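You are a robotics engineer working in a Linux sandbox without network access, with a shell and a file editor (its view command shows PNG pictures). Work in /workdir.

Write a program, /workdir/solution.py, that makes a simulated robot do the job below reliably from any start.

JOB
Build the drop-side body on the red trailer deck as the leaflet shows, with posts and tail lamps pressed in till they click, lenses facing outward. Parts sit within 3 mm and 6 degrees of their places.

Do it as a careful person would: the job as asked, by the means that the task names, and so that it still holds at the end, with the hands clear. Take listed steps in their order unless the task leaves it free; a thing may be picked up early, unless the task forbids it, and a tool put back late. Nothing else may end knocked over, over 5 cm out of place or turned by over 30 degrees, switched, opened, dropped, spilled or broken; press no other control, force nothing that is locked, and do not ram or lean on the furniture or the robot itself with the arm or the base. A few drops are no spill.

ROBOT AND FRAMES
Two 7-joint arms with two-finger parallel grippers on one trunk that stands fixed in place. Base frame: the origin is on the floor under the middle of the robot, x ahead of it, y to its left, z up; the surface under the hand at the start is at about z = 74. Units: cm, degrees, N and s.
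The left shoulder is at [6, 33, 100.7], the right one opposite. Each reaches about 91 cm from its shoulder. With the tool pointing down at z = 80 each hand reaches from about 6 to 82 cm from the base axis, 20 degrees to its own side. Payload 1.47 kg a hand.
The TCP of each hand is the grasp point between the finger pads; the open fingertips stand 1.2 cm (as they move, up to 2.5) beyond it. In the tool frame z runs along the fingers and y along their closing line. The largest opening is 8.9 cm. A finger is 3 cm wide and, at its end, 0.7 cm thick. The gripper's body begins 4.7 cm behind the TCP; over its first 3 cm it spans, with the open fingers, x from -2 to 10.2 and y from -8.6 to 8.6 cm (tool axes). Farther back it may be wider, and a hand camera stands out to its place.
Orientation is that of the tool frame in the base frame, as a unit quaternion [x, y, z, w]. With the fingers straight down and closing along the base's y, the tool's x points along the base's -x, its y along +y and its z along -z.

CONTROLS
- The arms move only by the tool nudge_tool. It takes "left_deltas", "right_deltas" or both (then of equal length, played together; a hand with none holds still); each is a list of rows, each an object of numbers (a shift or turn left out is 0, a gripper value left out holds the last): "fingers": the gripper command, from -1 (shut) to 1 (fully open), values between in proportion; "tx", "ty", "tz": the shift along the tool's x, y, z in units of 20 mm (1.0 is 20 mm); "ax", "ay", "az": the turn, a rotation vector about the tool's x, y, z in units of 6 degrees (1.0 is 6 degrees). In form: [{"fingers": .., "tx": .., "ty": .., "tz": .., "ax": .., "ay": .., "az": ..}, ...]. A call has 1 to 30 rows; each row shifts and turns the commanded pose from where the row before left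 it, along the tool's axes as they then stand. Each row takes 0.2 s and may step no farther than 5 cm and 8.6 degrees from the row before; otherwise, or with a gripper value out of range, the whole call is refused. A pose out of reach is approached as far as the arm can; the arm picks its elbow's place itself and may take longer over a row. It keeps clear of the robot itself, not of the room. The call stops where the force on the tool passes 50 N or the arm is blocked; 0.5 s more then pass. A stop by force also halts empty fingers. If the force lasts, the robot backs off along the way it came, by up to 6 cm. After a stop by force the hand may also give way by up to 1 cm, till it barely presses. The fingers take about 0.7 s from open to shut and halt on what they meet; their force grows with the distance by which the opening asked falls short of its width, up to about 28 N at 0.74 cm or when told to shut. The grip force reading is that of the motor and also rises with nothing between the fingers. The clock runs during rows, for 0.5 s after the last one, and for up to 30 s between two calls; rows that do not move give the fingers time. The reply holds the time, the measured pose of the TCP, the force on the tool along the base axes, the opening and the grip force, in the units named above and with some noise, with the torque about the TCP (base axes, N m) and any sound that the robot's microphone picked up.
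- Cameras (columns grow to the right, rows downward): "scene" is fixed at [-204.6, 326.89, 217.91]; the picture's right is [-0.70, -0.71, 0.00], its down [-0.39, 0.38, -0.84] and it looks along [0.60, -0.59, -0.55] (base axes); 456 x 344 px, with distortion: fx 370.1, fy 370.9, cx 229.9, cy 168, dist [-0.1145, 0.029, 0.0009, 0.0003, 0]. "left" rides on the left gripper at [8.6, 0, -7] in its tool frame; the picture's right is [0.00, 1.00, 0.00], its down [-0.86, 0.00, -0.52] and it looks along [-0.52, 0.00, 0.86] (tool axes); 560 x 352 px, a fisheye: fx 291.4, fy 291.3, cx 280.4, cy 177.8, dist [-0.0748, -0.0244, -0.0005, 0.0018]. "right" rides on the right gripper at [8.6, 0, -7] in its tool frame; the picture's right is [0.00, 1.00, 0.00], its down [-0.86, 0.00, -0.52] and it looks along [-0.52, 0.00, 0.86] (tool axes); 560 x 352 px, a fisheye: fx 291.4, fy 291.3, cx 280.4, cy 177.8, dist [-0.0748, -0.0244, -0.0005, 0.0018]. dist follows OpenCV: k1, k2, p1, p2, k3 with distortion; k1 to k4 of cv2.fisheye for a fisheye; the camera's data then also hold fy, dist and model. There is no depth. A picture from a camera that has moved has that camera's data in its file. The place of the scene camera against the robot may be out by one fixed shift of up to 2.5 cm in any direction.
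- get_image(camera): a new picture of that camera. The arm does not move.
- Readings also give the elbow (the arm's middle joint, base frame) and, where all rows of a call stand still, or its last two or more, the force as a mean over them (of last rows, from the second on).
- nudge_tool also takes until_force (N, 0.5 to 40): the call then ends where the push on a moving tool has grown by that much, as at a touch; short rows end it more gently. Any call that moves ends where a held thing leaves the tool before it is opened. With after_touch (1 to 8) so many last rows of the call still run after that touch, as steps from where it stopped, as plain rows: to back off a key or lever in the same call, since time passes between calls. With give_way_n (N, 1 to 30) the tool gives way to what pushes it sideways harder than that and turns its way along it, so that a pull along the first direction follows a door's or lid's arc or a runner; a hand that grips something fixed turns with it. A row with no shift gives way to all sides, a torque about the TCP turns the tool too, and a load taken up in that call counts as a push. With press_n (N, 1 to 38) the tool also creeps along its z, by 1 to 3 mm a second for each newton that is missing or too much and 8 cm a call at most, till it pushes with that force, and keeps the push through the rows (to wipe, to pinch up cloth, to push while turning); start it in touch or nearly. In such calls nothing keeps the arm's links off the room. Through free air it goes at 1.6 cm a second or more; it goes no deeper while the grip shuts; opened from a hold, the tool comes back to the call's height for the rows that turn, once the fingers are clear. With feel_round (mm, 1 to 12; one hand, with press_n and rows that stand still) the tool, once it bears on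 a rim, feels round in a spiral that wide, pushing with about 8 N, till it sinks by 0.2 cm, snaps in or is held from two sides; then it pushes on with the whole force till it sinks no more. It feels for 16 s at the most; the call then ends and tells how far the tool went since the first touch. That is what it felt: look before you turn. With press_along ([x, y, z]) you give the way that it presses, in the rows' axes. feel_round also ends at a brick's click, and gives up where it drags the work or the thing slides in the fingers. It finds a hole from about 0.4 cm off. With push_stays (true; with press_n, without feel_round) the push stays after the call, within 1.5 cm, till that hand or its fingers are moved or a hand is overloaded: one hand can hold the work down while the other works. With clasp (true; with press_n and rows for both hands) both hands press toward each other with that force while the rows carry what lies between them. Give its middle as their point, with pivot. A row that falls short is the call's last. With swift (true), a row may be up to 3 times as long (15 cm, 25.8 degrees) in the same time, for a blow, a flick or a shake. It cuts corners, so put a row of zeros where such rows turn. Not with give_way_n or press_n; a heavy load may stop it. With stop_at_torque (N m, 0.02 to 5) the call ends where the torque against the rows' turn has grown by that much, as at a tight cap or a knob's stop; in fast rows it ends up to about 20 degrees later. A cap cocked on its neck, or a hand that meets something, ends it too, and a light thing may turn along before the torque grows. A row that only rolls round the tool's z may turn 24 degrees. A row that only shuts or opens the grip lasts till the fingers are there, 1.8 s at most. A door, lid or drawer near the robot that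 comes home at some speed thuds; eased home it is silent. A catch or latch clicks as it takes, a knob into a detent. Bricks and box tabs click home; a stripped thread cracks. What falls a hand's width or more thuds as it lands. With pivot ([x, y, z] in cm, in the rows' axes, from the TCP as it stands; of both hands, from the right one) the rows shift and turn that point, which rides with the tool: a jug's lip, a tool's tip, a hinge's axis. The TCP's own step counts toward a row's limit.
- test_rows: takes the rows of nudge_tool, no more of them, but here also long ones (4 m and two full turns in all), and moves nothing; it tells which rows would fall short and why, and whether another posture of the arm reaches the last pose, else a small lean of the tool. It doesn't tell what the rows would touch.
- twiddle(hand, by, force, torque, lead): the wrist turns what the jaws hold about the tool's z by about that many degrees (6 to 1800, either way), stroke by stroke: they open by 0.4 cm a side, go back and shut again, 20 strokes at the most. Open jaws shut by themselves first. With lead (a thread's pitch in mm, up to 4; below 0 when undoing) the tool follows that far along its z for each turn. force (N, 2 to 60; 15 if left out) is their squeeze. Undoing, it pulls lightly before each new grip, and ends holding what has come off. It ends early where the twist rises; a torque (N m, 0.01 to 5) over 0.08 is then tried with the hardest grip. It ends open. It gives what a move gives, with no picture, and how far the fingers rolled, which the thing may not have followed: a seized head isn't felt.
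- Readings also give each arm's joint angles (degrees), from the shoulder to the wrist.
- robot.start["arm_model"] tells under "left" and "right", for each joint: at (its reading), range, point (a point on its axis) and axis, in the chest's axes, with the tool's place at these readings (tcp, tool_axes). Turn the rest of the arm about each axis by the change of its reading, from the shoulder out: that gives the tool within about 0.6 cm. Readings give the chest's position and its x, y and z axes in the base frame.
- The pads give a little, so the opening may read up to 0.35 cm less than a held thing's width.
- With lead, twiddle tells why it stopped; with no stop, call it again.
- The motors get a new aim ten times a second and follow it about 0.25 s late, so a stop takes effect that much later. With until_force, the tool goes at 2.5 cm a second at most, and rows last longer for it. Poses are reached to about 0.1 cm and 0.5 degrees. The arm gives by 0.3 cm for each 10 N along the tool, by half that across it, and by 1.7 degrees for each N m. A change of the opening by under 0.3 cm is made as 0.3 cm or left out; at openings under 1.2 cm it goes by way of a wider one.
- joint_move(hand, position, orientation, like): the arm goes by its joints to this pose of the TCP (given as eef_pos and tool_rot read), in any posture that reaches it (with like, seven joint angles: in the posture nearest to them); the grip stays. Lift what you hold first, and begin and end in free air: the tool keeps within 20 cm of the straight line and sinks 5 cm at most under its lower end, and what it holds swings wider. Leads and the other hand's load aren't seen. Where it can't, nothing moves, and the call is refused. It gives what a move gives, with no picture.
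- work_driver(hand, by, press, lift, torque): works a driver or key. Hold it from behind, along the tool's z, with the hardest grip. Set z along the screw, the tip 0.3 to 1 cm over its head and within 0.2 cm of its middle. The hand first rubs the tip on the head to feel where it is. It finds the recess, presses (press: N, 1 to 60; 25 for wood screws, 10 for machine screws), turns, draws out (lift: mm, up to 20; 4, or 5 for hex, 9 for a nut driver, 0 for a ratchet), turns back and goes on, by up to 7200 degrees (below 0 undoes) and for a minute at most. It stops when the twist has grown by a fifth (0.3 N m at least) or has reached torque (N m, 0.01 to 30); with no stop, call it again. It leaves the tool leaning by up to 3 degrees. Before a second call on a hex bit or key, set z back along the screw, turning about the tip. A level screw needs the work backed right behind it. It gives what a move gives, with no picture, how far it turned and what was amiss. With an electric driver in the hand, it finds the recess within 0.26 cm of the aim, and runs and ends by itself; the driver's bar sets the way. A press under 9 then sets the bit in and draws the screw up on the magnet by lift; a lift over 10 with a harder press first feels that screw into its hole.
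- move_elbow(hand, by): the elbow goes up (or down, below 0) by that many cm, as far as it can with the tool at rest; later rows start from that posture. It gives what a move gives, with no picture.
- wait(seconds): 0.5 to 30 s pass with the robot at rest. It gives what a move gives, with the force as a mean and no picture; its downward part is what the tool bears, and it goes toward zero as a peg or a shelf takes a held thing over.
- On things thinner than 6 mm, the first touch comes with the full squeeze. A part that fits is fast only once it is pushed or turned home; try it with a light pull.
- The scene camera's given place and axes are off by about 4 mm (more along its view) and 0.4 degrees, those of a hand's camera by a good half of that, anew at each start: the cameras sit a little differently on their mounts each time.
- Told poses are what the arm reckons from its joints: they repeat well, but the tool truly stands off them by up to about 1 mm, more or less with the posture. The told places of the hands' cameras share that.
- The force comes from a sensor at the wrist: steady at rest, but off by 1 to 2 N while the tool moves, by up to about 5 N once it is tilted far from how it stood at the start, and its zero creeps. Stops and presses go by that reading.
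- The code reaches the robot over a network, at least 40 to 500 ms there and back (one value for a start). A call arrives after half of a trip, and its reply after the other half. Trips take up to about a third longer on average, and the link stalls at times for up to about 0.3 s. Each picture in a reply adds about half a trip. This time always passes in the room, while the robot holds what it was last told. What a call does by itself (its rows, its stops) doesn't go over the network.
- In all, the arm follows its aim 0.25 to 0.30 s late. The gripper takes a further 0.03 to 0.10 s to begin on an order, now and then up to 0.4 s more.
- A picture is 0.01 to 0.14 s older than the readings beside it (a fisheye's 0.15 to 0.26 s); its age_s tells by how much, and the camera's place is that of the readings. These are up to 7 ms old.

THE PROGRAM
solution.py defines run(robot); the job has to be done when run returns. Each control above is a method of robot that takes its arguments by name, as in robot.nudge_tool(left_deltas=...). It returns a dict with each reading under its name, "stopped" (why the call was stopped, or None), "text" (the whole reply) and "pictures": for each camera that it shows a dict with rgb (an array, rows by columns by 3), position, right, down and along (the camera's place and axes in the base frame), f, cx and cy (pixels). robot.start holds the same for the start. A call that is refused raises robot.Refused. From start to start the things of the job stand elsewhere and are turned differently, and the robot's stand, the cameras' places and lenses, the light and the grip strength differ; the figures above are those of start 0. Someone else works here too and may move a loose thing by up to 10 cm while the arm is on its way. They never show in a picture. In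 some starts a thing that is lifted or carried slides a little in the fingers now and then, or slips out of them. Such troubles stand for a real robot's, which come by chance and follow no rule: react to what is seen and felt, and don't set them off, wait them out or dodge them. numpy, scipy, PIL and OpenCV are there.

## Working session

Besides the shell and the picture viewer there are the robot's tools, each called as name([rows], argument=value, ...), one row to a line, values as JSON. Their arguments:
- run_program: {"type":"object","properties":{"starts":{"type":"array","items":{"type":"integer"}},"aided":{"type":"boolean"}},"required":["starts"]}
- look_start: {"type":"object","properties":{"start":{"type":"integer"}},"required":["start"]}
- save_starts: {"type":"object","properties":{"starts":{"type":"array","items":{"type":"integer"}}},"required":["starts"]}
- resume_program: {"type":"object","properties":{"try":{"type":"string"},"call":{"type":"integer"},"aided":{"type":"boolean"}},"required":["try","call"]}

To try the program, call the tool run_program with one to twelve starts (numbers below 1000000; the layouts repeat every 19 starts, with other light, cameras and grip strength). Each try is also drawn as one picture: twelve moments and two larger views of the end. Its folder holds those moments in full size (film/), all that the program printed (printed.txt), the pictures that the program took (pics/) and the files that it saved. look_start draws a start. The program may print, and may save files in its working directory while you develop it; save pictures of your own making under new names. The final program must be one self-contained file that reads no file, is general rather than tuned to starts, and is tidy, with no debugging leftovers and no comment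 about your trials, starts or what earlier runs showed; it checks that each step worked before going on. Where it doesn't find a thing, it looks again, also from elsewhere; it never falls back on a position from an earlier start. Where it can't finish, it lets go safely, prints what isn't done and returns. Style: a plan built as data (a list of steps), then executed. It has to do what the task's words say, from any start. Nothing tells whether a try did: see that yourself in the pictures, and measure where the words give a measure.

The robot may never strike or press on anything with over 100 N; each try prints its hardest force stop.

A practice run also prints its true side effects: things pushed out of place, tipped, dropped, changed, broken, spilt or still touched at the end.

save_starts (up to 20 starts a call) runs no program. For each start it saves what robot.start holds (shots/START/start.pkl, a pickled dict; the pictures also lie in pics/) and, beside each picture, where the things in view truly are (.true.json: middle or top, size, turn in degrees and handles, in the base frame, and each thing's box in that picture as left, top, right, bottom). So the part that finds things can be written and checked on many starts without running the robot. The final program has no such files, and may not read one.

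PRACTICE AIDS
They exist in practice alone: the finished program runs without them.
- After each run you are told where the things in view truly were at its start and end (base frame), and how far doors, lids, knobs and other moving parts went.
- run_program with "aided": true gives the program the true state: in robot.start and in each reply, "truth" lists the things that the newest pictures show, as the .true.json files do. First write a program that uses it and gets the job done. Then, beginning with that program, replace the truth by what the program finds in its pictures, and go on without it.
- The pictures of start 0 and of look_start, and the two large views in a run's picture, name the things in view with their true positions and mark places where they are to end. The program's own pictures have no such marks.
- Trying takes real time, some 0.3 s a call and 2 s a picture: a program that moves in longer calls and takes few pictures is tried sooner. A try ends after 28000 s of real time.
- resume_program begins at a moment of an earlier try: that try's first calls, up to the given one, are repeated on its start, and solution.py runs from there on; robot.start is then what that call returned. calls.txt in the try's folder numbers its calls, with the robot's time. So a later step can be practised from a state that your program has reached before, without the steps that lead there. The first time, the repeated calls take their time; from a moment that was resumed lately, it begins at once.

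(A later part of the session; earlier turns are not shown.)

run_program(starts=[55,38,40,41,42,43,44,46,47,48,49,50])

```text
start 55: the program ran to its end; ended at 1091 s after 455 calls; force stops 0; side effects: none; picture: runs/027_start55/film.png
truly, at the start (base frame, cm): trailer deck middle [45.5, -23.7, 76.3], turned 177.0 degrees; side panel middle [63.4, 19.4, 77.1], turned -83.0 degrees; side panel middle [66.6, 19.8, 77.1], turned -83.0 degrees; side panel middle [69.9, 20.2, 77.1], turned -83.0 degrees; side panel middle [73.2, 20.6, 77.1], turned -83.0 degrees; striped tailgate middle [76.5, 21.0, 77.1], turned -83.0 degrees; headboard middle [79.7, 21.4, 78.2], turned -83.0 degrees; roof bow middle [52.6, -49.9, 79.0], turned -74.0 degrees; roof bow middle [56.5, -48.8, 79.0], turned -74.0 degrees; roof bow middle [60.3, -47.7, 79.0], turned -74.0 degrees; ridge pole middle [71.7, -16.8, 77.4], turned -94.0 degrees; model toolbox middle [38.3, -9.6, 75.5], turned 89.0 degrees; model fire extinguisher middle [40.2, 8.7, 76.1], turned -86.0 degrees; body post middle [71.7, -41.6, 78.5], turned -75.0 degrees; body post middle [76.3, -40.4, 78.5], turned -75.0 degrees; body post middle [72.9, -46.2, 78.5], turned -75.0 degrees
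truly, at the end (base frame, cm): trailer deck middle [45.5, -23.7, 76.3], turned 177.0 degrees; side panel middle [37.5, -15.2, 80.9], turned -3.0 degrees; side panel middle [53.5, -16.1, 80.9], turned -3.0 degrees; side panel middle [52.6, -32.0, 80.9], turned -3.0 degrees; side panel middle [36.6, -31.1, 80.9], turned -3.0 degrees; striped tailgate middle [29.1, -22.7, 80.9], turned -93.0 degrees; headboard middle [61.0, -24.6, 82.0], turned -93.0 degrees; roof bow middle [60.9, -24.6, 87.8], turned 87.0 degrees; roof bow middle [45.0, -23.7, 87.8], turned -93.0 degrees; roof bow middle [29.0, -22.8, 87.8], turned 87.0 degrees; ridge pole middle [45.0, -23.6, 91.2], turned 177.0 degrees; model toolbox middle [65.1, -22.2, 79.3], turned -3.0 degrees; body post middle [61.4, -16.6, 81.1], turned 87.0 degrees; body post middle [44.6, -31.6, 81.1], turned -93.0 degrees; body post middle [60.5, -32.5, 81.1], turned 86.0 degrees; body post middle [29.5, -14.7, 81.1], turned 177.0 degrees
Trying again: the roof bow slipped out of the fingers
Trying again: the right hand met something on its way

start 38: the program ran to its end; ended at 937 s after 422 calls; force stops 0; side effects: none; picture: runs/027_start38/film.png
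truly, at the start (base frame, cm): trailer deck middle [62.3, -5.4, 76.3], turned -91.0 degrees; side panel middle [65.9, 35.2, 77.1], turned -117.0 degrees; side panel middle [68.8, 33.7, 77.1], turned -117.0 degrees; side panel middle [71.8, 32.2, 77.1], turned -117.0 degrees; side panel middle [74.7, 30.7, 77.1], turned -117.0 degrees; striped tailgate middle [77.6, 29.1, 77.1], turned -117.0 degrees; headboard middle [80.5, 27.6, 78.2], turned -117.0 degrees; roof bow middle [43.6, -37.4, 79.0], turned -127.0 degrees; roof bow middle [46.9, -39.7, 79.0], turned -127.0 degrees; roof bow middle [50.1, -42.1, 79.0], turned -127.0 degrees; ridge pole middle [75.6, -11.0, 77.4], turned -88.0 degrees; model toolbox middle [48.6, 38.8, 75.5], turned -99.0 degrees; model fire extinguisher middle [35.7, 36.0, 76.1], turned -87.0 degrees; body post middle [69.2, -39.7, 78.5], turned -98.0 degrees; body post middle [67.9, -49.2, 78.5], turned -98.0 degrees; body post middle [72.6, -49.9, 78.5], turned -98.0 degrees
truly, at the end (base frame, cm): trailer deck middle [62.3, -5.4, 76.3], turned -91.0 degrees; side panel middle [54.4, 2.3, 80.9], turned 89.0 degrees; side panel middle [54.2, -13.7, 80.9], turned 89.0 degrees; side panel middle [70.4, 2.1, 80.9], turned 90.0 degrees; side panel middle [70.2, -13.9, 80.9], turned 89.0 degrees; striped tailgate middle [62.1, -21.8, 80.9], turned 179.0 degrees; headboard middle [62.4, 10.1, 82.0], turned 179.0 degrees; roof bow middle [62.4, -5.9, 87.8], turned -1.0 degrees; roof bow middle [62.2, -21.9, 87.8], turned 179.0 degrees; roof bow middle [62.4, 10.1, 87.8], turned 180.0 degrees; ridge pole middle [62.3, -5.8, 91.2], turned -90.0 degrees; model toolbox middle [60.1, 14.2, 79.3], turned -91.0 degrees; model fire extinguisher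 middle [67.1, 14.0, 79.9], turned -88.0 degrees; body post middle [54.1, -21.8, 81.1], turned 89.0 degrees; body post middle [70.5, 10.0, 81.1], turned 0.0 degrees; body post middle [54.3, -5.8, 81.1], turned 89.0 degrees

start 40: the program ran to its end; ended at 899 s after 410 calls; force stops 0; side effects: none; picture: runs/027_start40/film.png
truly, at the start (base frame, cm): trailer deck middle [48.4, -2.0, 76.3], turned 153.0 degrees; side panel middle [64.3, 37.7, 77.1], turned -95.0 degrees; side panel middle [67.5, 37.5, 77.1], turned -95.0 degrees; side panel middle [70.8, 37.2, 77.1], turned -95.0 degrees; side panel middle [74.1, 36.9, 77.1], turned -95.0 degrees; striped tailgate middle [77.4, 36.7, 77.1], turned -95.0 degrees; headboard middle [80.7, 36.4, 78.2], turned -95.0 degrees; roof bow middle [39.6, -34.2, 79.0], turned -94.0 degrees; roof bow middle [43.6, -34.4, 79.0], turned -94.0 degrees; roof bow middle [47.6, -34.7, 79.0], turned -94.0 degrees; ridge pole middle [77.3, -2.0, 77.4], turned -93.0 degrees; model toolbox middle [46.5, 33.9, 75.5], turned 178.0 degrees; model fire extinguisher middle [62.7, 20.1, 76.1], turned 91.0 degrees; body post middle [73.5, -33.5, 78.5], turned -117.0 degrees; body post middle [77.8, -35.7, 78.5], turned -117.0 degrees; body post middle [71.3, -37.8, 78.5], turned -117.0 degrees
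truly, at the end (base frame, cm): trailer deck middle [48.4, -2.0, 76.3], turned 153.0 degrees; side panel middle [58.7, 1.7, 80.9], turned 153.0 degrees; side panel middle [51.4, -12.6, 80.9], turned 153.0 degrees; side panel middle [44.6, 9.0, 80.9], turned 153.0 degrees; side panel middle [37.1, -5.2, 80.9], turned 152.0 degrees; striped tailgate middle [33.7, 5.6, 80.9], turned 63.0 degrees; headboard middle [62.1, -9.2, 82.0], turned 62.0 degrees; roof bow middle [62.2, -9.2, 87.8], turned 63.0 degrees; roof bow middle [47.9, -1.8, 87.8], turned 63.0 degrees; roof bow middle [33.7, 5.6, 87.8], turned 63.0 degrees; ridge pole middle [48.0, -1.9, 91.2], turned 153.0 degrees; model toolbox middle [66.8, -8.8, 79.3], turned 153.0 degrees; model fire extinguisher middle [63.6, -15.0, 79.9], turned 3.0 degrees; body post middle [44.3, -8.8, 81.1], turned -117.0 degrees; body post middle [30.1, -1.4, 81.1], turned -117.0 degrees; body post middle [58.5, -16.2, 81.1], turned 63.0 degrees

start 41: the program did not end by itself; ended at 73 s after 31 calls; force stops 0; side effects: none; picture: runs/027_start41/film.png
truly, at the start (base frame, cm): trailer deck middle [44.8, -4.8, 76.3], turned 88.0 degrees; side panel middle [59.8, 20.6, 77.1], turned -91.0 degrees; side panel middle [63.1, 20.5, 77.1], turned -91.0 degrees; side panel middle [66.4, 20.4, 77.1], turned -91.0 degrees; side panel middle [69.7, 20.4, 77.1], turned -91.0 degrees; striped tailgate middle [73.0, 20.3, 77.1], turned -91.0 degrees; headboard middle [76.3, 20.2, 78.2], turned -91.0 degrees; roof bow middle [48.6, -45.3, 79.0], turned -69.0 degrees; roof bow middle [52.3, -43.8, 79.0], turned -69.0 degrees; roof bow middle [56.0, -42.3, 79.0], turned -69.0 degrees; ridge pole middle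 [74.5, -10.6, 77.4], turned -94.0 degrees; model toolbox middle [53.8, 32.2, 75.5], turned -103.0 degrees; model fire extinguisher middle [67.1, 37.3, 76.1], turned -157.0 degrees; body post middle [74.6, -34.6, 78.5], turned -119.0 degrees; body post middle [78.8, -37.0, 78.5], turned -119.0 degrees; body post middle [72.2, -38.9, 78.5], turned -119.0 degrees
truly, at the end (base frame, cm): trailer deck middle [44.8, -4.8, 76.3], turned 88.0 degrees; side panel middle [59.8, 20.6, 77.1], turned -91.0 degrees; side panel middle [63.1, 20.5, 77.1], turned -91.0 degrees; side panel middle [66.4, 20.4, 77.1], turned -91.0 degrees; side panel middle [69.7, 20.4, 77.1], turned -91.0 degrees; striped tailgate middle [73.0, 20.3, 77.1], turned -91.0 degrees; headboard middle [76.3, 20.2, 78.2], turned -91.0 degrees; roof bow middle [48.6, -45.3, 79.0], turned -69.0 degrees; roof bow middle [52.3, -43.8, 79.0], turned -69.0 degrees; roof bow middle [56.0, -42.3, 79.0], turned -69.0 degrees; model toolbox middle [53.8, 32.2, 75.5], turned -103.0 degrees; model fire extinguisher middle [67.1, 37.3, 76.1], turned -157.0 degrees; tail lamp middle [66.7, 3.1, 74.6], turned 40.0 degrees; tail lamp middle [59.7, 42.7, 74.6], turned -23.0 degrees; trailer wheel middle [56.5, 51.6, 79.0], turned -90.0 degrees; axle middle [70.1, 55.5, 76.3], turned -90.0 degrees

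start 42: the program ran to its end; ended at 314 s after 131 calls; force stops 0; side effects: none; picture: runs/027_start42/film.png
truly, at the start (base frame, cm): trailer deck middle [62.8, -0.1, 76.3], turned -91.0 degrees; side panel middle [69.2, 38.6, 77.1], turned -117.0 degrees; side panel middle [72.1, 37.0, 77.1], turned -117.0 degrees; side panel middle [75.0, 35.5, 77.1], turned -117.0 degrees; side panel middle [78.0, 34.0, 77.1], turned -117.0 degrees; striped tailgate middle [80.9, 32.5, 77.1], turned -117.0 degrees; headboard middle [83.8, 31.0, 78.2], turned -117.0 degrees; roof bow middle [46.4, -34.2, 79.0], turned -96.0 degrees; roof bow middle [50.4, -34.6, 79.0], turned -96.0 degrees; roof bow middle [54.3, -35.0, 79.0], turned -96.0 degrees; ridge pole middle [77.7, -6.9, 77.4], turned -91.0 degrees; model toolbox middle [47.9, 22.5, 75.5], turned 21.0 degrees; model fire extinguisher middle [67.2, 48.1, 76.1], turned 35.0 degrees; body post middle [70.6, -33.8, 78.5], turned -84.0 degrees; body post middle [75.3, -33.3, 78.5], turned -84.0 degrees; body post middle [71.1, -38.6, 78.5], turned -84.0 degrees
truly, at the end (base frame, cm): trailer deck middle [62.7, -0.1, 76.3], turned -91.0 degrees; side panel middle [69.2, 38.6, 77.1], turned -117.0 degrees; headboard middle [83.8, 31.0, 78.2], turned -117.0 degrees; roof bow middle [46.4, -34.2, 79.0], turned -96.0 degrees; roof bow middle [50.4, -34.6, 79.0], turned -96.0 degrees; roof bow middle [54.3, -35.0, 79.0], turned -96.0 degrees; ridge pole middle [77.7, -6.9, 77.4], turned -91.0 degrees; model toolbox middle [47.9, 22.5, 75.5], turned 21.0 degrees; body post middle [70.6, -33.8, 78.5], turned -84.0 degrees; body post middle [75.3, -33.3, 78.5], turned -84.0 degrees; body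 post middle [71.1, -38.6, 78.5], turned -84.0 degrees; body post middle [75.9, -38.1, 78.5], turned -84.0 degrees; body post middle [71.6, -43.4, 78.5], turned -84.0 degrees; body post middle [76.4, -42.8, 78.5], turned -84.0 degrees; tail lamp middle [55.9, -25.0, 75.3], turned -107.0 degrees; tail lamp middle [56.9, -20.3, 79.0], turned -91.0 degrees
Trying again: the tail lamp is not in its place
Trying again: the tail lamp had to be pulled into the open
Stopped: no hand can bring a tail lamp to its place.
Not done: 1 x tail lamp.
Not done: 1 x fire extinguisher.
Not done: 1 x toolbox.
Not done: 6 x post.
Not done: 4 x side panel.
Not done: 1 x tailgate.
Not done: 1 x headboard.
Not done: 3 x roof bow.
Not done: 1 x ridge pole.

start 43: the program ran to its end; ended at 1050 s after 458 calls; force stops 0; side effects: none; picture: runs/027_start43/film.png
truly, at the start (base frame, cm): trailer deck middle [44.6, -22.2, 76.3], turned -2.0 degrees; side panel middle [67.0, 20.8, 77.1], turned -107.0 degrees; side panel middle [70.2, 19.9, 77.1], turned -107.0 degrees; side panel middle [73.4, 18.9, 77.1], turned -107.0 degrees; side panel middle [76.5, 18.0, 77.1], turned -107.0 degrees; striped tailgate middle [79.7, 17.1, 77.1], turned -107.0 degrees; headboard middle [82.9, 16.1, 78.2], turned -107.0 degrees; roof bow middle [42.9, -46.9, 79.0], turned -91.0 degrees; roof bow middle [46.9, -47.0, 79.0], turned -91.0 degrees; roof bow middle [50.9, -47.1, 79.0], turned -91.0 degrees; ridge pole middle [75.4, -18.0, 77.4], turned -90.0 degrees; model toolbox middle [67.4, -6.1, 75.5], turned -162.0 degrees; model fire extinguisher middle [57.3, 23.7, 76.1], turned -2.0 degrees; body post middle [68.4, -41.1, 78.5], turned -99.0 degrees; body post middle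 [73.1, -41.8, 78.5], turned -99.0 degrees; body post middle [67.6, -45.8, 78.5], turned -99.0 degrees
truly, at the end (base frame, cm): trailer deck middle [44.6, -22.2, 76.3], turned -2.0 degrees; side panel middle [37.3, -14.0, 80.9], turned -1.0 degrees; side panel middle [53.3, -14.4, 80.9], turned -2.0 degrees; side panel middle [36.9, -29.9, 80.9], turned -2.0 degrees; side panel middle [53.0, -30.4, 80.9], turned -2.0 degrees; striped tailgate middle [61.2, -22.6, 80.9], turned -92.0 degrees; headboard middle [29.2, -21.7, 82.0], turned -91.0 degrees; roof bow middle [45.2, -22.1, 87.8], turned -92.0 degrees; roof bow middle [61.2, -22.6, 87.8], turned 88.0 degrees; roof bow middle [29.2, -21.7, 87.8], turned 88.0 degrees; ridge pole middle [45.2, -22.1, 91.2], turned -2.0 degrees; model toolbox middle [25.1, -24.1, 79.3], turned -2.0 degrees; model fire extinguisher middle [25.2, -17.2, 79.9], turned -34.0 degrees; body post middle [60.9, -30.6, 81.1], turned 178.0 degrees; body post middle [28.9, -29.7, 81.1], turned 178.0 degrees; body post middle [45.4, -14.2, 81.1], turned 178.0 degrees

start 44: the program ran to its end; ended at 1105 s after 452 calls; force stops 0; side effects: none; picture: runs/027_start44/film.png
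truly, at the start (base frame, cm): trailer deck middle [64.7, -1.1, 76.3], turned -96.0 degrees; side panel middle [66.2, 33.0, 77.1], turned -95.0 degrees; side panel middle [69.5, 32.7, 77.1], turned -95.0 degrees; side panel middle [72.8, 32.4, 77.1], turned -95.0 degrees; side panel middle [76.1, 32.1, 77.1], turned -95.0 degrees; striped tailgate middle [79.4, 31.8, 77.1], turned -95.0 degrees; headboard middle [82.6, 31.5, 78.2], turned -95.0 degrees; roof bow middle [51.6, -37.9, 79.0], turned -89.0 degrees; roof bow middle [55.6, -37.8, 79.0], turned -89.0 degrees; roof bow middle [59.6, -37.7, 79.0], turned -89.0 degrees; ridge pole middle [79.1, 2.5, 77.4], turned -90.0 degrees; model toolbox middle [48.5, 30.0, 75.5], turned -148.0 degrees; model fire extinguisher middle [59.0, 41.5, 76.1], turned 138.0 degrees; body post middle [72.5, -35.8, 78.5], turned -80.0 degrees; body post middle [77.2, -35.0, 78.5], turned -80.0 degrees; body post middle [73.4, -40.6, 78.5], turned -80.0 degrees
truly, at the end (base frame, cm): trailer deck middle [64.5, -1.1, 76.3], turned -96.0 degrees; side panel middle [57.4, 7.1, 80.9], turned 84.0 degrees; side panel middle [55.7, -8.7, 80.9], turned -96.0 degrees; side panel middle [73.3, 5.6, 80.9], turned 84.0 degrees; side panel middle [71.7, -10.3, 80.9], turned 84.0 degrees; striped tailgate middle [63.0, -17.5, 80.9], turned 174.0 degrees; headboard middle [66.1, 14.4, 82.0], turned 175.0 degrees; roof bow middle [62.9, -17.4, 87.8], turned -6.0 degrees; roof bow middle [64.5, -1.5, 87.8], turned 174.0 degrees; roof bow middle [66.1, 14.4, 87.8], turned -6.0 degrees; ridge pole middle [64.5, -1.5, 91.2], turned 84.0 degrees; model toolbox middle [64.0, 18.6, 79.3], turned 84.0 degrees; model fire extinguisher middle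 [71.0, 17.9, 79.9], turned -17.0 degrees; body post middle [56.5, -0.8, 81.1], turned 174.0 degrees; body post middle [58.1, 15.1, 81.1], turned -96.0 degrees; body post middle [55.0, -16.7, 81.1], turned -96.0 degrees

start 46: the program ran to its end; ended at 868 s after 418 calls; force stops 0; side effects: none; picture: runs/027_start46/film.png
truly, at the start (base frame, cm): trailer deck middle [47.0, -7.8, 76.3], turned 7.0 degrees; side panel middle [60.7, 28.7, 77.1], turned -85.0 degrees; side panel middle [64.0, 29.1, 77.1], turned -85.0 degrees; side panel middle [67.3, 29.4, 77.1], turned -85.0 degrees; side panel middle [70.5, 29.7, 77.1], turned -85.0 degrees; striped tailgate middle [73.8, 30.0, 77.1], turned -85.0 degrees; headboard middle [77.1, 30.3, 78.2], turned -85.0 degrees; roof bow middle [41.4, -37.0, 79.0], turned -114.0 degrees; roof bow middle [45.1, -38.6, 79.0], turned -114.0 degrees; roof bow middle [48.8, -40.2, 79.0], turned -114.0 degrees; ridge pole middle [73.7, -9.3, 77.4], turned -94.0 degrees; model toolbox middle [35.0, 30.2, 75.5], turned -95.0 degrees; model fire extinguisher middle [73.6, 12.0, 76.1], turned 119.0 degrees; body post middle [66.7, -33.0, 78.5], turned -80.0 degrees; body post middle [71.4, -32.2, 78.5], turned -80.0 degrees; tail lamp middle [44.2, 36.6, 74.6], turned 107.0 degrees
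truly, at the end (base frame, cm): trailer deck middle [47.0, -7.8, 76.3], turned 7.0 degrees; side panel middle [40.4, -16.6, 80.9], turned 7.0 degrees; side panel middle [38.5, -0.7, 80.9], turned 7.0 degrees; side panel middle [54.4, 1.1, 80.9], turned 7.0 degrees; side panel middle [56.3, -14.8, 80.9], turned 7.0 degrees; striped tailgate middle [63.3, -5.8, 80.9], turned -83.0 degrees; headboard middle [31.6, -9.6, 82.0], turned 96.0 degrees; roof bow middle [31.6, -9.5, 87.8], turned 97.0 degrees; roof bow middle [47.5, -7.7, 87.8], turned -83.0 degrees; roof bow middle [63.4, -5.8, 87.8], turned -83.0 degrees; ridge pole middle [47.5, -7.6, 91.2], turned 7.0 degrees; model toolbox middle [27.8, -12.4, 79.3], turned -173.0 degrees; model fire extinguisher middle [27.1, -5.5, 79.9], turned -175.0 degrees; body post middle [30.6, -1.6, 81.1], turned 7.0 degrees; body post middle [64.3, -13.8, 81.1], turned 97.0 degrees; body post middle [48.4, -15.7, 81.1], turned 7.0 degrees

start 47: the program ran to its end; ended at 1030 s after 468 calls; force stops 0; side effects: none; picture: runs/027_start47/film.png
truly, at the start (base frame, cm): trailer deck middle [42.4, -16.0, 76.3], turned -132.0 degrees; side panel middle [63.6, 19.1, 77.1], turned -92.0 degrees; side panel middle [66.9, 19.0, 77.1], turned -92.0 degrees; side panel middle [70.2, 18.9, 77.1], turned -92.0 degrees; side panel middle [73.5, 18.8, 77.1], turned -92.0 degrees; striped tailgate middle [76.8, 18.7, 77.1], turned -92.0 degrees; headboard middle [80.1, 18.6, 78.2], turned -92.0 degrees; roof bow middle [48.1, -50.0, 79.0], turned -121.0 degrees; roof bow middle [51.6, -52.1, 79.0], turned -121.0 degrees; roof bow middle [55.0, -54.2, 79.0], turned -121.0 degrees; ridge pole middle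 [73.8, -24.4, 77.4], turned -99.0 degrees; model toolbox middle [78.2, 0.7, 75.5], turned -59.0 degrees; model fire extinguisher middle [60.7, 32.8, 76.1], turned -48.0 degrees; body post middle [72.1, -48.8, 78.5], turned -122.0 degrees; body post middle [76.1, -51.3, 78.5], turned -122.0 degrees; body post middle [69.5, -52.9, 78.5], turned -122.0 degrees
truly, at the end (base frame, cm): trailer deck middle [42.4, -16.0, 76.3], turned -132.0 degrees; side panel middle [41.4, -5.0, 80.9], turned 48.0 degrees; side panel middle [30.8, -17.0, 80.9], turned -132.0 degrees; side panel middle [53.4, -15.7, 80.9], turned 48.0 degrees; side panel middle [42.7, -27.6, 80.9], turned -132.0 degrees; striped tailgate middle [31.5, -28.4, 80.9], turned -42.0 degrees; headboard middle [52.7, -4.4, 82.0], turned 139.0 degrees; roof bow middle [52.7, -4.4, 87.8], turned -42.0 degrees; roof bow middle [42.1, -16.4, 87.8], turned 138.0 degrees; roof bow middle [31.4, -28.3, 87.8], turned -42.0 degrees; ridge pole middle [42.0, -16.4, 91.2], turned 48.0 degrees; model toolbox middle [53.5, 0.3, 79.3], turned 49.0 degrees; model fire extinguisher middle [58.7, -4.4, 79.9], turned -89.0 degrees; body post middle [48.1, -21.6, 81.1], turned -42.0 degrees; body post middle [25.5, -23.0, 81.1], turned 48.0 degrees; body post middle [58.7, -9.7, 81.1], turned -42.0 degrees
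Trying again: the side panel slipped out of the fingers

start 48: the program ran to its end; ended at 1087 s after 498 calls; force stops 0; side effects: none; picture: runs/027_start48/film.png
truly, at the start (base frame, cm): trailer deck middle [59.9, -14.8, 76.3], turned -89.0 degrees; side panel middle [62.4, 18.8, 77.1], turned -65.0 degrees; side panel middle [65.4, 20.2, 77.1], turned -65.0 degrees; side panel middle [68.4, 21.6, 77.1], turned -65.0 degrees; side panel middle [71.4, 22.9, 77.1], turned -65.0 degrees; striped tailgate middle [74.4, 24.3, 77.1], turned -65.0 degrees; headboard middle [77.4, 25.7, 78.2], turned -65.0 degrees; roof bow middle [48.7, -48.8, 79.0], turned -120.0 degrees; roof bow middle [52.1, -50.8, 79.0], turned -120.0 degrees; roof bow middle [55.6, -52.8, 79.0], turned -120.0 degrees; ridge pole middle [75.8, -19.6, 77.4], turned -87.0 degrees; model toolbox middle [44.7, 12.9, 75.5], turned 58.0 degrees; model fire extinguisher middle [74.4, 2.0, 76.1], turned -42.0 degrees; body post middle [69.2, -46.6, 78.5], turned -85.0 degrees; body post middle [74.0, -46.2, 78.5], turned -85.0 degrees; body post middle [69.6, -51.4, 78.5], turned -85.0 degrees
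truly, at the end (base frame, cm): trailer deck middle [59.8, -14.8, 76.3], turned -88.0 degrees; side panel middle [51.6, -7.5, 80.9], turned 92.0 degrees; side panel middle [52.0, -23.6, 80.9], turned -88.0 degrees; side panel middle [67.5, -7.1, 80.9], turned -88.0 degrees; side panel middle [68.1, -23.0, 80.9], turned 91.0 degrees; striped tailgate middle [60.4, -31.4, 80.9], turned 2.0 degrees; headboard middle [59.4, 0.7, 82.0], turned 2.0 degrees; roof bow middle [59.4, 0.6, 87.8], turned 2.0 degrees; roof bow middle [59.8, -15.4, 87.8], turned -178.0 degrees; roof bow middle [60.3, -31.4, 87.8], turned -178.0 degrees; ridge pole middle [59.9, -15.4, 91.2], turned -88.0 degrees; model toolbox middle [56.8, 4.6, 79.3], turned 92.0 degrees; model fire extinguisher middle [63.8, 4.9, 79.9], turned 155.0 degrees; body post middle [51.4, 0.4, 81.1], turned -88.0 degrees; body post middle [52.3, -31.5, 81.1], turned -88.0 degrees; body post middle [51.8, -15.6, 81.1], turned -88.0 degrees
Trying again: the fire extinguisher is not in its place

start 49: the program did not end by itself; ended at 165 s after 77 calls; force stops 0; side effects: none; picture: runs/027_start49/film.png
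truly, at the start (base frame, cm): trailer deck middle [58.7, -1.0, 76.3], turned -80.0 degrees; side panel middle [70.1, 37.6, 77.1], turned -110.0 degrees; side panel middle [73.2, 36.4, 77.1], turned -110.0 degrees; side panel middle [76.3, 35.3, 77.1], turned -110.0 degrees; side panel middle [79.4, 34.1, 77.1], turned -110.0 degrees; striped tailgate middle [82.5, 33.0, 77.1], turned -110.0 degrees; headboard middle [85.6, 31.9, 78.2], turned -110.0 degrees; roof bow middle [45.9, -35.2, 79.0], turned -97.0 degrees; roof bow middle [49.9, -35.7, 79.0], turned -97.0 degrees; roof bow middle [53.8, -36.1, 79.0], turned -97.0 degrees; ridge pole middle [75.3, -4.8, 77.4], turned -88.0 degrees; model toolbox middle [55.1, 48.7, 75.5], turned 128.0 degrees; model fire extinguisher middle [33.7, 22.6, 76.1], turned -175.0 degrees; body post middle [68.3, -35.3, 78.5], turned -83.0 degrees; body post middle [73.1, -34.7, 78.5], turned -83.0 degrees; body post middle [68.9, -40.0, 78.5], turned -83.0 degrees
truly, at the end (base frame, cm): trailer deck middle [58.7, -1.0, 76.3], turned -80.0 degrees; side panel middle [70.1, 37.6, 77.1], turned -110.0 degrees; headboard middle [85.6, 31.9, 78.2], turned -110.0 degrees; roof bow middle [45.9, -35.2, 79.0], turned -97.0 degrees; roof bow middle [49.9, -35.7, 79.0], turned -97.0 degrees; roof bow middle [53.8, -36.1, 79.0], turned -97.0 degrees; ridge pole middle [75.3, -4.8, 77.4], turned -88.0 degrees; body post middle [68.3, -35.3, 78.5], turned -83.0 degrees; body post middle [73.1, -34.7, 78.5], turned -83.0 degrees; body post middle [68.9, -40.0, 78.5], turned -83.0 degrees; body post middle [73.6, -39.5, 78.5], turned -83.0 degrees; body post middle [69.4, -44.8, 78.5], turned -83.0 degrees; body post middle [74.2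, -44.2, 78.5], turned -83.0 degrees; tail lamp middle [59.5, -30.7, 74.6], turned -161.0 degrees; pin board middle [49.9, -35.7, 74.9], turned -97.0 degrees; post block middle [71.2, -39.7, 75.0], turned -83.0 degrees
Trying again: the tail lamp is not in its place

start 50: the program ran to its end; ended at 1209 s after 495 calls; force stops 0; side effects: none; picture: runs/027_start50/film.png
truly, at the start (base frame, cm): trailer deck middle [44.7, -7.3, 76.3], turned 32.0 degrees; side panel middle [63.9, 29.8, 77.1], turned -97.0 degrees; side panel middle [67.2, 29.4, 77.1], turned -97.0 degrees; side panel middle [70.5, 29.0, 77.1], turned -97.0 degrees; side panel middle [73.7, 28.6, 77.1], turned -97.0 degrees; striped tailgate middle [77.0, 28.2, 77.1], turned -97.0 degrees; headboard middle [80.3, 27.8, 78.2], turned -97.0 degrees; roof bow middle [49.7, -41.0, 79.0], turned -108.0 degrees; roof bow middle [53.5, -42.2, 79.0], turned -108.0 degrees; roof bow middle [57.3, -43.5, 79.0], turned -108.0 degrees; ridge pole middle [74.8, -6.9, 77.4], turned -97.0 degrees; model toolbox middle [54.1, 44.4, 75.5], turned -169.0 degrees; body post middle [68.6, -30.9, 78.5], turned -92.0 degrees; body post middle [73.4, -31.0, 78.5], turned -92.0 degrees; body post middle [68.5, -35.7, 78.5], turned -92.0 degrees; body post middle [73.3, -35.8, 78.5], turned -92.0 degrees
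truly, at the end (base frame, cm): trailer deck middle [44.6, -7.2, 76.3], turned 32.0 degrees; side panel middle [42.5, -18.0, 80.9], turned -148.0 degrees; side panel middle [34.0, -4.4, 80.9], turned 32.0 degrees; side panel middle [56.0, -9.6, 80.9], turned 31.0 degrees; side panel middle [47.6, 4.0, 80.9], turned -148.0 degrees; striped tailgate middle [58.7, 1.4, 80.9], turned 122.0 degrees; headboard middle [31.4, -15.3, 82.0], turned -58.0 degrees; roof bow middle [45.1, -6.9, 87.8], turned -58.0 degrees; roof bow middle [58.7, 1.4, 87.8], turned 122.0 degrees; roof bow middle [31.5, -15.3, 87.8], turned 122.0 degrees; ridge pole middle [45.1, -6.9, 91.2], turned -148.0 degrees; model toolbox middle [29.4, -19.6, 79.3], turned -148.0 degrees; model fire extinguisher middle [25.7, -13.7, 79.9], turned 83.0 degrees; body post middle [62.9, -5.4, 81.1], turned -148.0 degrees; body post middle [35.6, -22.2, 81.1], turned -58.0 degrees; body post middle [40.8, -0.2, 81.1], turned -148.0 degrees
Trying again: the side panel is not in its place
```

```bash
cd /workdir; for r in 41 49; do echo "=== $r"; ls runs/027_start$r | head -8 | tr '\n' ' '; echo; tail -12 runs/027_start$r/log.txt | cut -c1-170; echo "-- printed"; tail -5 runs/027_start$r/printed.txt; echo "-- calls"; tail -3 runs/027_start$r/calls.txt | cut -c1-200; done; grep -h "^END" runs/027*/log.txt; free -m; df -h /workdir | tail -1
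```

```text
=== 41
calls.txt film film.png log.txt pics printed.txt solution.py v_001.pkl 
  search 0.75 0.49 0.38 [ 52.1 -43.7  78.5]
  search 0.64 0.44 0.36 [ 74.4 -10.7  75.9]
  search 0.71 0.22 0.21 [53.9 32.  75.5]
  search 0.39 0.38 0.31 [66.8  2.9 74.6]
  search 0.38 0.12 0.05 [59.9 42.6 74.6]
  search 0.24 0.01 [67.2 37.2 76.1]
   #28 t70 l swing [69.72 37.26 89.58] e [-0.01 0.04 0.03] 0.1 F [-0.  0.  0.] w8.90  
   #29 look l 013
   #30 t73 l swing [67.43 38.52 89.68] e [0.01 -0.01 -0.05] 0.1 F [ 0. -0.  0.] w8.90  
   #31 look l 014
  search 0.37 [67.2 37.2 76.2]
  search 0.87 0.20 0.20 [54.3 22.9 74.7]
-- printed
-- calls
29 70.3 s get_image
30 73.0 s joint_move
31 73.1 s get_image
=== 49
calls.txt film film.png log.txt pics printed.txt s_0031.pkl s_0068.pkl 
  TROUBLE the tail lamp is not in its place
== resume at 68
  FIND AGAIN tail lamp
   #69 t150 l slide [54.58 -20.09 89.79] e [-0.02 0.06 -0.11] 0.2 F [ 1.  1. -1.] w0.00  
   #70 t152 l swing [26.95 39.96 107.97] e [-0.05 -0.04 -0.03] 0.3 F [ 0.  1. -0.] w0.00  
   #71 t155 r swing [53.56 -22.67 97.50] e [0.05 0.04 0.04] 0.4 F [0. 0. 0.] w5.00  
   #72 t156 r fing8.9 [53.57 -22.67 97.51] e [0.06 0.04 0.05] 0.4 F [0. 0. 0.] w8.88  
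   #73 look r 020
   #74 t159 r swing [57.32 -23.25 97.76] e [-0.02 0.01 0.04] 0.1 F [ 0. -0. -0.] w8.88  
   #75 look r 021
   #76 t164 r swing [56.73 -20.60 97.70] e [-0.02 0.01 -0.02] 0.2 F [ 0. -0.  0.] w8.88  
   #77 look r 022
-- printed
Trying again: the tail lamp is not in its place
-- calls
75 159.2 s get_image
76 164.4 s joint_move
77 164.4 s get_image
END real 1400 cpu 57 mem 396
END real 1375 cpu 61 mem 398
END real 513 cpu 43 mem 442
END real 1626 cpu 94 mem 396
END real 1654 cpu 71 mem 426
END real 1310 cpu 56 mem 451
END real 1549 cpu 82 mem 492
END real 1628 cpu 82 mem 507
END real 1769 cpu 68 mem 520
END real 1714 cpu 102 mem 499
               total        used        free      shared  buff/cache   available
Mem:            3984         303        3736          13         136        3680
Swap:              0           0           0
/dev/vda        252G  6.5G   75G   8% /
```

```bash
cd /workdir; awk '/^SEAT tail/{c++} c>=2{print; n++} n>70{exit}' runs/027_start42/log.txt | grep -v -E "fing8" | cut -c1-165
```

```text
SEAT tail lamp right lean 0 at [57.14 -20.39 78.58] real 428
   #104 t233 r slide [41.94 -2.50 90.11] e [-0.03 -0.06 -0.02] 0.4 F [-0.  0. -0.] w3.38  
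   REFUSED right it found no way there; nothing moved
   #105 t233 r SWINGFAIL [41.94 -2.50 90.11] e [-15.20 17.84 -1.32] 179.7 F [-0.  0. -0.] w3.38  
   #106 t235 r slide [41.99 -2.49 95.14] e [0.02 -0.05 0.01] 0.3 F [ 0.  0. -0.] w3.38  
   #107 t240 r swing [57.14 -20.33 96.45] e [0.00 0.01 0.02] 0.2 F [0. 0. 0.] w3.38  
   #108 t245 r slide u7 [57.12 -20.34 84.83] e [-0.02 0.00 0.02] 0.2 F [-0.  0. -0.] w3.38  
   #109 look r 028
  fit deck [-0.02 0.15 -0.05 -0.02 0.03 -0.14] 0.95 331
  fit load [-0.01 0.00 0.00 0.00 0.32 -0.00] 0.00 0
   #110 t247 r slide [57.13 -20.26 84.27] e [0.01 -0.05 0.00] 0.1 F [0. 0. 0.] w3.38  
   #111 t249 r slide u5 [57.13 -20.13 82.75] e [0.01 0.08 1.40] 0.1 F [-0.  0.  1.] w3.38 stopped in row 8 (right): UF 
   #112 t267 r slide p8 [56.98 -20.25 82.07] e [-0.14 -0.04 -0.68] 0.7 F [-2.  8.  6.] w3.38  
  inserted True [-0.14 -0.04 0.12]
   #113 t270 r slide u26 [57.01 -20.25 81.11] e [0.03 0.00 1.04] 0.3 F [-9.  4. 24.] w3.38  snap
   #114 t272 r fing5.0 [57.06 -20.30 81.07] e [0.05 -0.05 -0.04] 0.2 F [-0.  0.  0.] w5.02  
   #115 t274 r slide [54.91 -20.81 87.66] e [-0.09 -0.53 -1.45] 0.2 F [-0. -0.  0.] w5.02  
== resume at 115
SWEEP tail lamp right lean 0 at [48.27 -20.58 76.22] real 481
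   #116 t277 r fing0.0 [54.93 -20.82 87.65] e [0.02 -0.01 -0.01] 0.0 F [-0.  0.  0.] w0.00  
   #117 t278 r slide [54.98 -20.84 89.59] e [0.07 -0.03 -0.02] 0.0 F [-0.  0. -0.] w0.00  
   #118 t280 r swing [53.23 -24.28 89.64] e [0.00 -0.08 0.04] 0.2 F [0. 0. 0.] w0.00  
   #119 t282 r slide u7 [53.17 -24.21 86.82] e [-0.06 -0.01 0.02] 0.3 F [0. 0. 0.] w0.00  
   #120 t287 r slide u2.5 [55.16 -24.21 79.54] e [-0.07 -0.01 2.24] 0.2 F [-0.  0.  1.] w0.00 stopped in row 22 (right): UF 
   #121 t294 r slide p4 [48.28 -20.17 76.45] e [-0.02 0.03 -3.10] 0.3 F [ 2. -2.  5.] w0.00  
   #122 t296 r slide [46.14 -20.20 86.25] e [-0.13 -0.03 -0.20] 0.1 F [-0.  0.  0.] w0.00  
  TROUBLE the tail lamp had to be pulled into the open
== resume at 122
  FIND AGAIN tail lamp
   #123 t297 r slide [46.10 -20.12 89.35] e [-0.17 0.05 -0.25] 0.1 F [-0.  0. -0.] w0.00  
   #124 t298 r swing [45.27 -22.22 97.43] e [-0.02 -0.07 0.07] 0.2 F [-0.  0.  0.] w0.00  
   #126 look r 029
   #127 t303 r swing [49.13 -21.76 97.67] e [-0.04 -0.04 0.07] 0.4 F [-0.  0.  0.] w8.89  
   #128 look r 030
   #129 t309 r swing [47.62 -19.76 97.64] e [-0.03 0.04 0.04] 0.3 F [0. 0. 0.] w8.89  
   #130 look r 031
  FOUND [57.02 -20.28 78.72] up [0.00 -0.00 1.00] Thing truth None
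== resume at 130
   #131 t314 r swing [26.94 -40.05 108.00] e [-0.06 -0.05 0.00] 0.2 F [ 0.  0. -0.] w8.89  
END real 513 cpu 43 mem 442
```

```bash
cd /workdir; dmesg 2>/dev/null | grep -i -E "oom|killed" | tail -4 | cut -c1-220; for r in 42 49; do echo "=== $r"; awk '/^TAKE tail/{c++} c>=1{print; n++} /not in its place/{exit}' runs/027_start$r/log.txt | grep -v -E "fing8|swing" | cut -c1-175; done
```

```text
=== 42
TAKE tail lamp right lean 0 at [43.10 13.05 74.50] real 137
   #33 t81 r fing5.0 [26.98 -39.99 107.99] e [-0.02 0.01 -0.01] 0.1 F [0. 0. 0.] w5.02  
   #35 t86 r slide u7 [40.42 12.42 84.63] e [-0.08 -0.00 0.03] 0.3 F [0. 0. 0.] w5.02  
   #36 look r 015
  fit tail lamp [-0.11 0.12 -0.00 0.00 -0.00 -0.69] 0.68 65
   #37 t90 r slide u7 [42.38 12.56 76.65] e [-0.00 0.01 0.05] 0.1 F [0. 0. 0.] w5.02  
   #38 t92 r fing0.0 [42.38 12.56 76.64] e [-0.00 0.01 0.04] 0.1 F [0. 0. 0.] w3.38  
   #39 t93 r slide [42.33 12.50 79.56] e [-0.05 -0.05 -0.04] 0.1 F [0. 0. 1.] w3.38  
OFFER tail lamp right lean 49 at [42.00 -0.07 84.23] real 155
   #40 t95 r slide [42.31 12.53 89.70] e [-0.07 -0.02 0.06] 0.1 F [ 0. -0. -0.] w3.38  
   #42 t101 r slide u7 [41.98 -2.26 84.97] e [-0.02 -0.03 0.03] 0.3 F [0. 0. 0.] w3.38  
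   #43 look r 016
  fit load [0.00 0.00 0.01 -0.00 -0.18 -0.01] 0.00 0
TAKE tail lamp left lean 56 at [42.00 -0.07 84.23] real 167
   #44 t103 l fing5.0 [26.98 39.96 107.99] e [-0.02 -0.04 -0.01] 0.3 F [ 0.  0. -0.] w5.02  
   #46 look l 017
  fit tail lamp [0.06 -0.04 -0.00 0.02 -0.00 0.25] 0.71 52
  fit tail lamp [0.06 -0.04 -0.00 0.02 -0.00 0.25] 0.71 52
   #47 t110 l slide u7 [41.94 2.20 87.09] e [0.02 0.01 0.02] 0.3 F [0. 0. 1.] w5.02  
   #48 t112 l fing0.0 [41.93 2.24 87.08] e [0.01 0.05 0.01] 0.2 F [0. 0. 0.] w3.38  
   #49 t114 r fing5.0 [41.96 -2.26 84.99] e [-0.04 -0.03 0.05] 0.3 F [0. 0. 0.] w5.02  
   #50 t116 r slide [39.95 -6.02 91.20] e [-0.05 0.01 0.00] 0.3 F [0. 0. 0.] w5.02  
SEAT tail lamp left lean 15 at [57.11 -20.31 78.56] real 187
   #52 t120 l slide [41.93 2.24 90.68] e [0.01 0.05 -0.02] 0.1 F [0. 0. 0.] w3.38  
   #54 t126 l slide u7 [57.09 -20.37 85.00] e [-0.01 0.01 -0.04] 0.1 F [0. 0. 0.] w3.38  
   #55 look l 018
  fit deck [-0.01 -0.05 0.00 0.00 -0.00 -0.15] 0.87 292
  fit load [-0.58 0.00 0.44 0.00 2.32 -0.00] 0.00 0
   #56 t127 l slide [57.10 -20.85 85.11] e [0.01 0.05 0.01] 0.1 F [ 0.  0. -0.] w3.38  
   #57 t130 l slide u5 [57.12 -20.97 83.27] e [0.03 -0.07 1.09] 0.1 F [ 0. -0.  0.] w3.38 stopped in row 10 (left): UF 
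  inserted True [0.03 -0.07 0.49]
   #58 t133 l slide u26 [57.22 -21.44 83.08] e [0.13 -0.54 1.81] 1.1 F [-4. -0. 18.] w3.38  
   #59 t137 l slide u34 [57.17 -22.12 81.75] e [-0.05 -0.68 0.67] 1.0 F [ -1. -10.  21.] w3.38  
   #60 t139 l fing5.0 [57.17 -22.08 81.71] e [0.00 0.04 -0.04] 0.0 F [-0.  0.  0.] w5.02  thud
   #61 t141 l slide [55.07 -19.98 87.09] e [-0.03 0.89 -2.50] 2.0 F [ 0.  0. -0.] w5.02  
   #62 t142 l fing0.0 [55.14 -19.96 87.12] e [0.07 0.02 0.03] 0.0 F [ 0.  0. -0.] w0.00  
   #63 t144 l slide u7 [57.21 -19.73 84.17] e [0.10 0.07 0.06] 0.0 F [-0.  0.  0.] w0.00  
   #64 t147 l slide u5 [57.21 -19.74 82.18] e [0.10 0.06 0.07] 0.0 F [-0.  0.  0.] w0.00  
   #65 t150 l slide u26 [57.28 -19.87 81.29] e [0.17 -0.07 1.18] 0.4 F [-5.  4. 13.] w0.00  
   #66 t154 l slide u34 [57.45 -20.03 81.27] e [0.17 -0.16 1.98] 0.6 F [-13.  12.  35.] w0.00  
   #67 t156 l slide [55.01 -18.52 88.80] e [-0.14 0.16 -3.19] 0.5 F [-0.  0. -1.] w0.00  
   #68 look l 019
  fit deck [0.04 -0.03 0.02 0.01 -0.01 0.20] 0.73 358
  fit tail lamp [0.07 -0.00 -0.07 0.01 0.39 0.10] 0.08 52
  TROUBLE the tail lamp is not in its place
=== 49
TAKE tail lamp right lean 0 at [38.77 18.48 74.50] real 130
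   #33 t77 r fing5.0 [27.01 -39.98 107.97] e [0.01 0.02 -0.03] 0.3 F [-0. -0.  0.] w5.00  
   #35 t84 r slide u7 [37.56 18.14 84.68] e [-0.00 0.01 0.08] 0.2 F [ 0. -0.  0.] w5.00  
   #36 look r 015
  fit tail lamp [-0.03 0.05 -0.00 0.00 0.00 -1.52] 0.67 43
   #37 t88 r slide u7 [39.53 18.17 76.67] e [0.01 0.03 0.07] 0.3 F [0. 0. 0.] w5.00  
   #38 t90 r fing0.0 [39.52 18.17 76.66] e [-0.00 0.03 0.06] 0.3 F [-0.  0.  0.] w3.40  
   #39 t91 r slide [39.52 18.14 79.64] e [-0.00 -0.00 0.04] 0.3 F [-0. -0. -0.] w3.40  
OFFER tail lamp right lean 49 at [42.00 -0.07 84.23] real 149
   #40 t92 r slide [39.47 18.14 89.72] e [-0.05 -0.00 0.05] 0.3 F [-0. -0. -0.] w3.40  
   #42 t97 r slide u7 [42.01 -2.16 84.94] e [0.01 0.07 -0.00] 0.1 F [-0.  0.  0.] w3.40  
   #43 look r 016
  fit load [-0.00 -0.00 0.01 -0.00 -0.09 0.00] 0.00 0
TAKE tail lamp left lean 56 at [42.00 -0.07 84.23] real 159
   #44 t99 l fing5.0 [27.00 40.01 107.96] e [0.00 0.01 -0.04] 0.2 F [ 0.  0. -0.] w5.00  
   #46 look l 017
  fit tail lamp [0.05 0.17 -0.00 -0.04 -0.06 -0.18] 0.94 55
  fit tail lamp [0.05 0.17 -0.00 -0.04 -0.06 -0.18] 0.94 55
   #47 t106 l slide u7 [42.16 2.30 87.03] e [-0.01 -0.00 -0.01] 0.3 F [ 0.  0. -1.] w5.00  
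   #48 t107 l fing0.0 [42.15 2.32 87.04] e [-0.02 0.02 0.00] 0.3 F [ 0.  0. -0.] w3.40  
   #49 t108 r fing5.0 [42.01 -2.17 84.96] e [0.01 0.06 0.02] 0.1 F [-0.  0.  1.] w5.00  
   #50 t110 r slide [40.00 -6.05 91.22] e [0.00 -0.02 0.02] 0.1 F [-0.  0.  0.] w5.00  
SEAT tail lamp left lean 15 at [56.85 -21.86 78.61] real 180
   #52 t114 l slide [42.12 2.33 90.68] e [-0.05 0.03 -0.03] 0.3 F [ 0.  1. -0.] w3.40  
   #54 t120 l slide u7 [56.88 -21.95 85.08] e [0.01 -0.00 -0.01] 0.4 F [ 0.  0. -0.] w3.40  
   #55 look l 018
  fit deck [0.11 0.02 0.03 0.01 -0.01 -0.16] 0.92 319
  fit load [-0.42 -0.00 0.30 -0.00 1.66 0.00] 0.00 0
   #56 t121 l slide [57.09 -22.26 84.98] e [0.06 0.00 -0.03] 0.1 F [ 0.  1. -0.] w3.40  
   #57 t124 l slide u5 [57.05 -22.29 83.34] e [0.02 -0.03 1.25] 0.2 F [0. 1. 0.] w3.40 stopped in row 9 (left): UF 
  inserted True [0.02 -0.03 0.65]
   #58 t127 l slide u26 [57.19 -22.67 83.21] e [0.16 -0.41 1.88] 1.2 F [-2.  1. 18.] w3.40  
   #59 t130 l slide u34 [57.29 -23.08 81.71] e [0.10 -0.41 0.50] 0.8 F [ 3. -8. 20.] w3.40  
   #60 t132 l fing5.0 [57.28 -23.05 81.67] e [-0.01 0.03 -0.04] 0.0 F [0. 1. 0.] w5.00  
   #61 t134 l slide [54.87 -21.10 87.12] e [-0.13 0.71 -2.42] 2.0 F [ 1.  1. -0.] w5.00  
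   #62 t135 l fing0.0 [54.89 -21.10 87.13] e [0.02 0.00 0.01] 0.0 F [1. 1. 0.] w0.00  
   #63 t137 l slide u7 [56.97 -21.30 84.28] e [0.10 -0.03 0.08] 0.0 F [1. 1. 0.] w0.00  
   #64 t139 l slide u5 [56.92 -21.30 82.23] e [0.05 -0.03 0.03] 0.0 F [ 1.  1. -0.] w0.00  
   #65 t143 l slide u26 [56.98 -21.31 81.39] e [0.11 -0.04 1.19] 0.2 F [-3.  5. 13.] w0.00  
   #66 t146 l slide u34 [57.06 -21.43 81.38] e [0.08 -0.12 1.99] 0.4 F [-12.  15.  35.] w0.00  
   #67 t148 l slide [54.60 -20.15 88.96] e [-0.09 -0.02 -3.10] 0.6 F [ 1.  1. -0.] w0.00  
   #68 look l 019
  fit deck [0.07 0.00 0.05 0.03 -0.02 0.10] 0.79 426
  fit tail lamp [0.08 -0.00 -0.07 0.01 0.44 0.12] 0.08 59
  TROUBLE the tail lamp is not in its place
```

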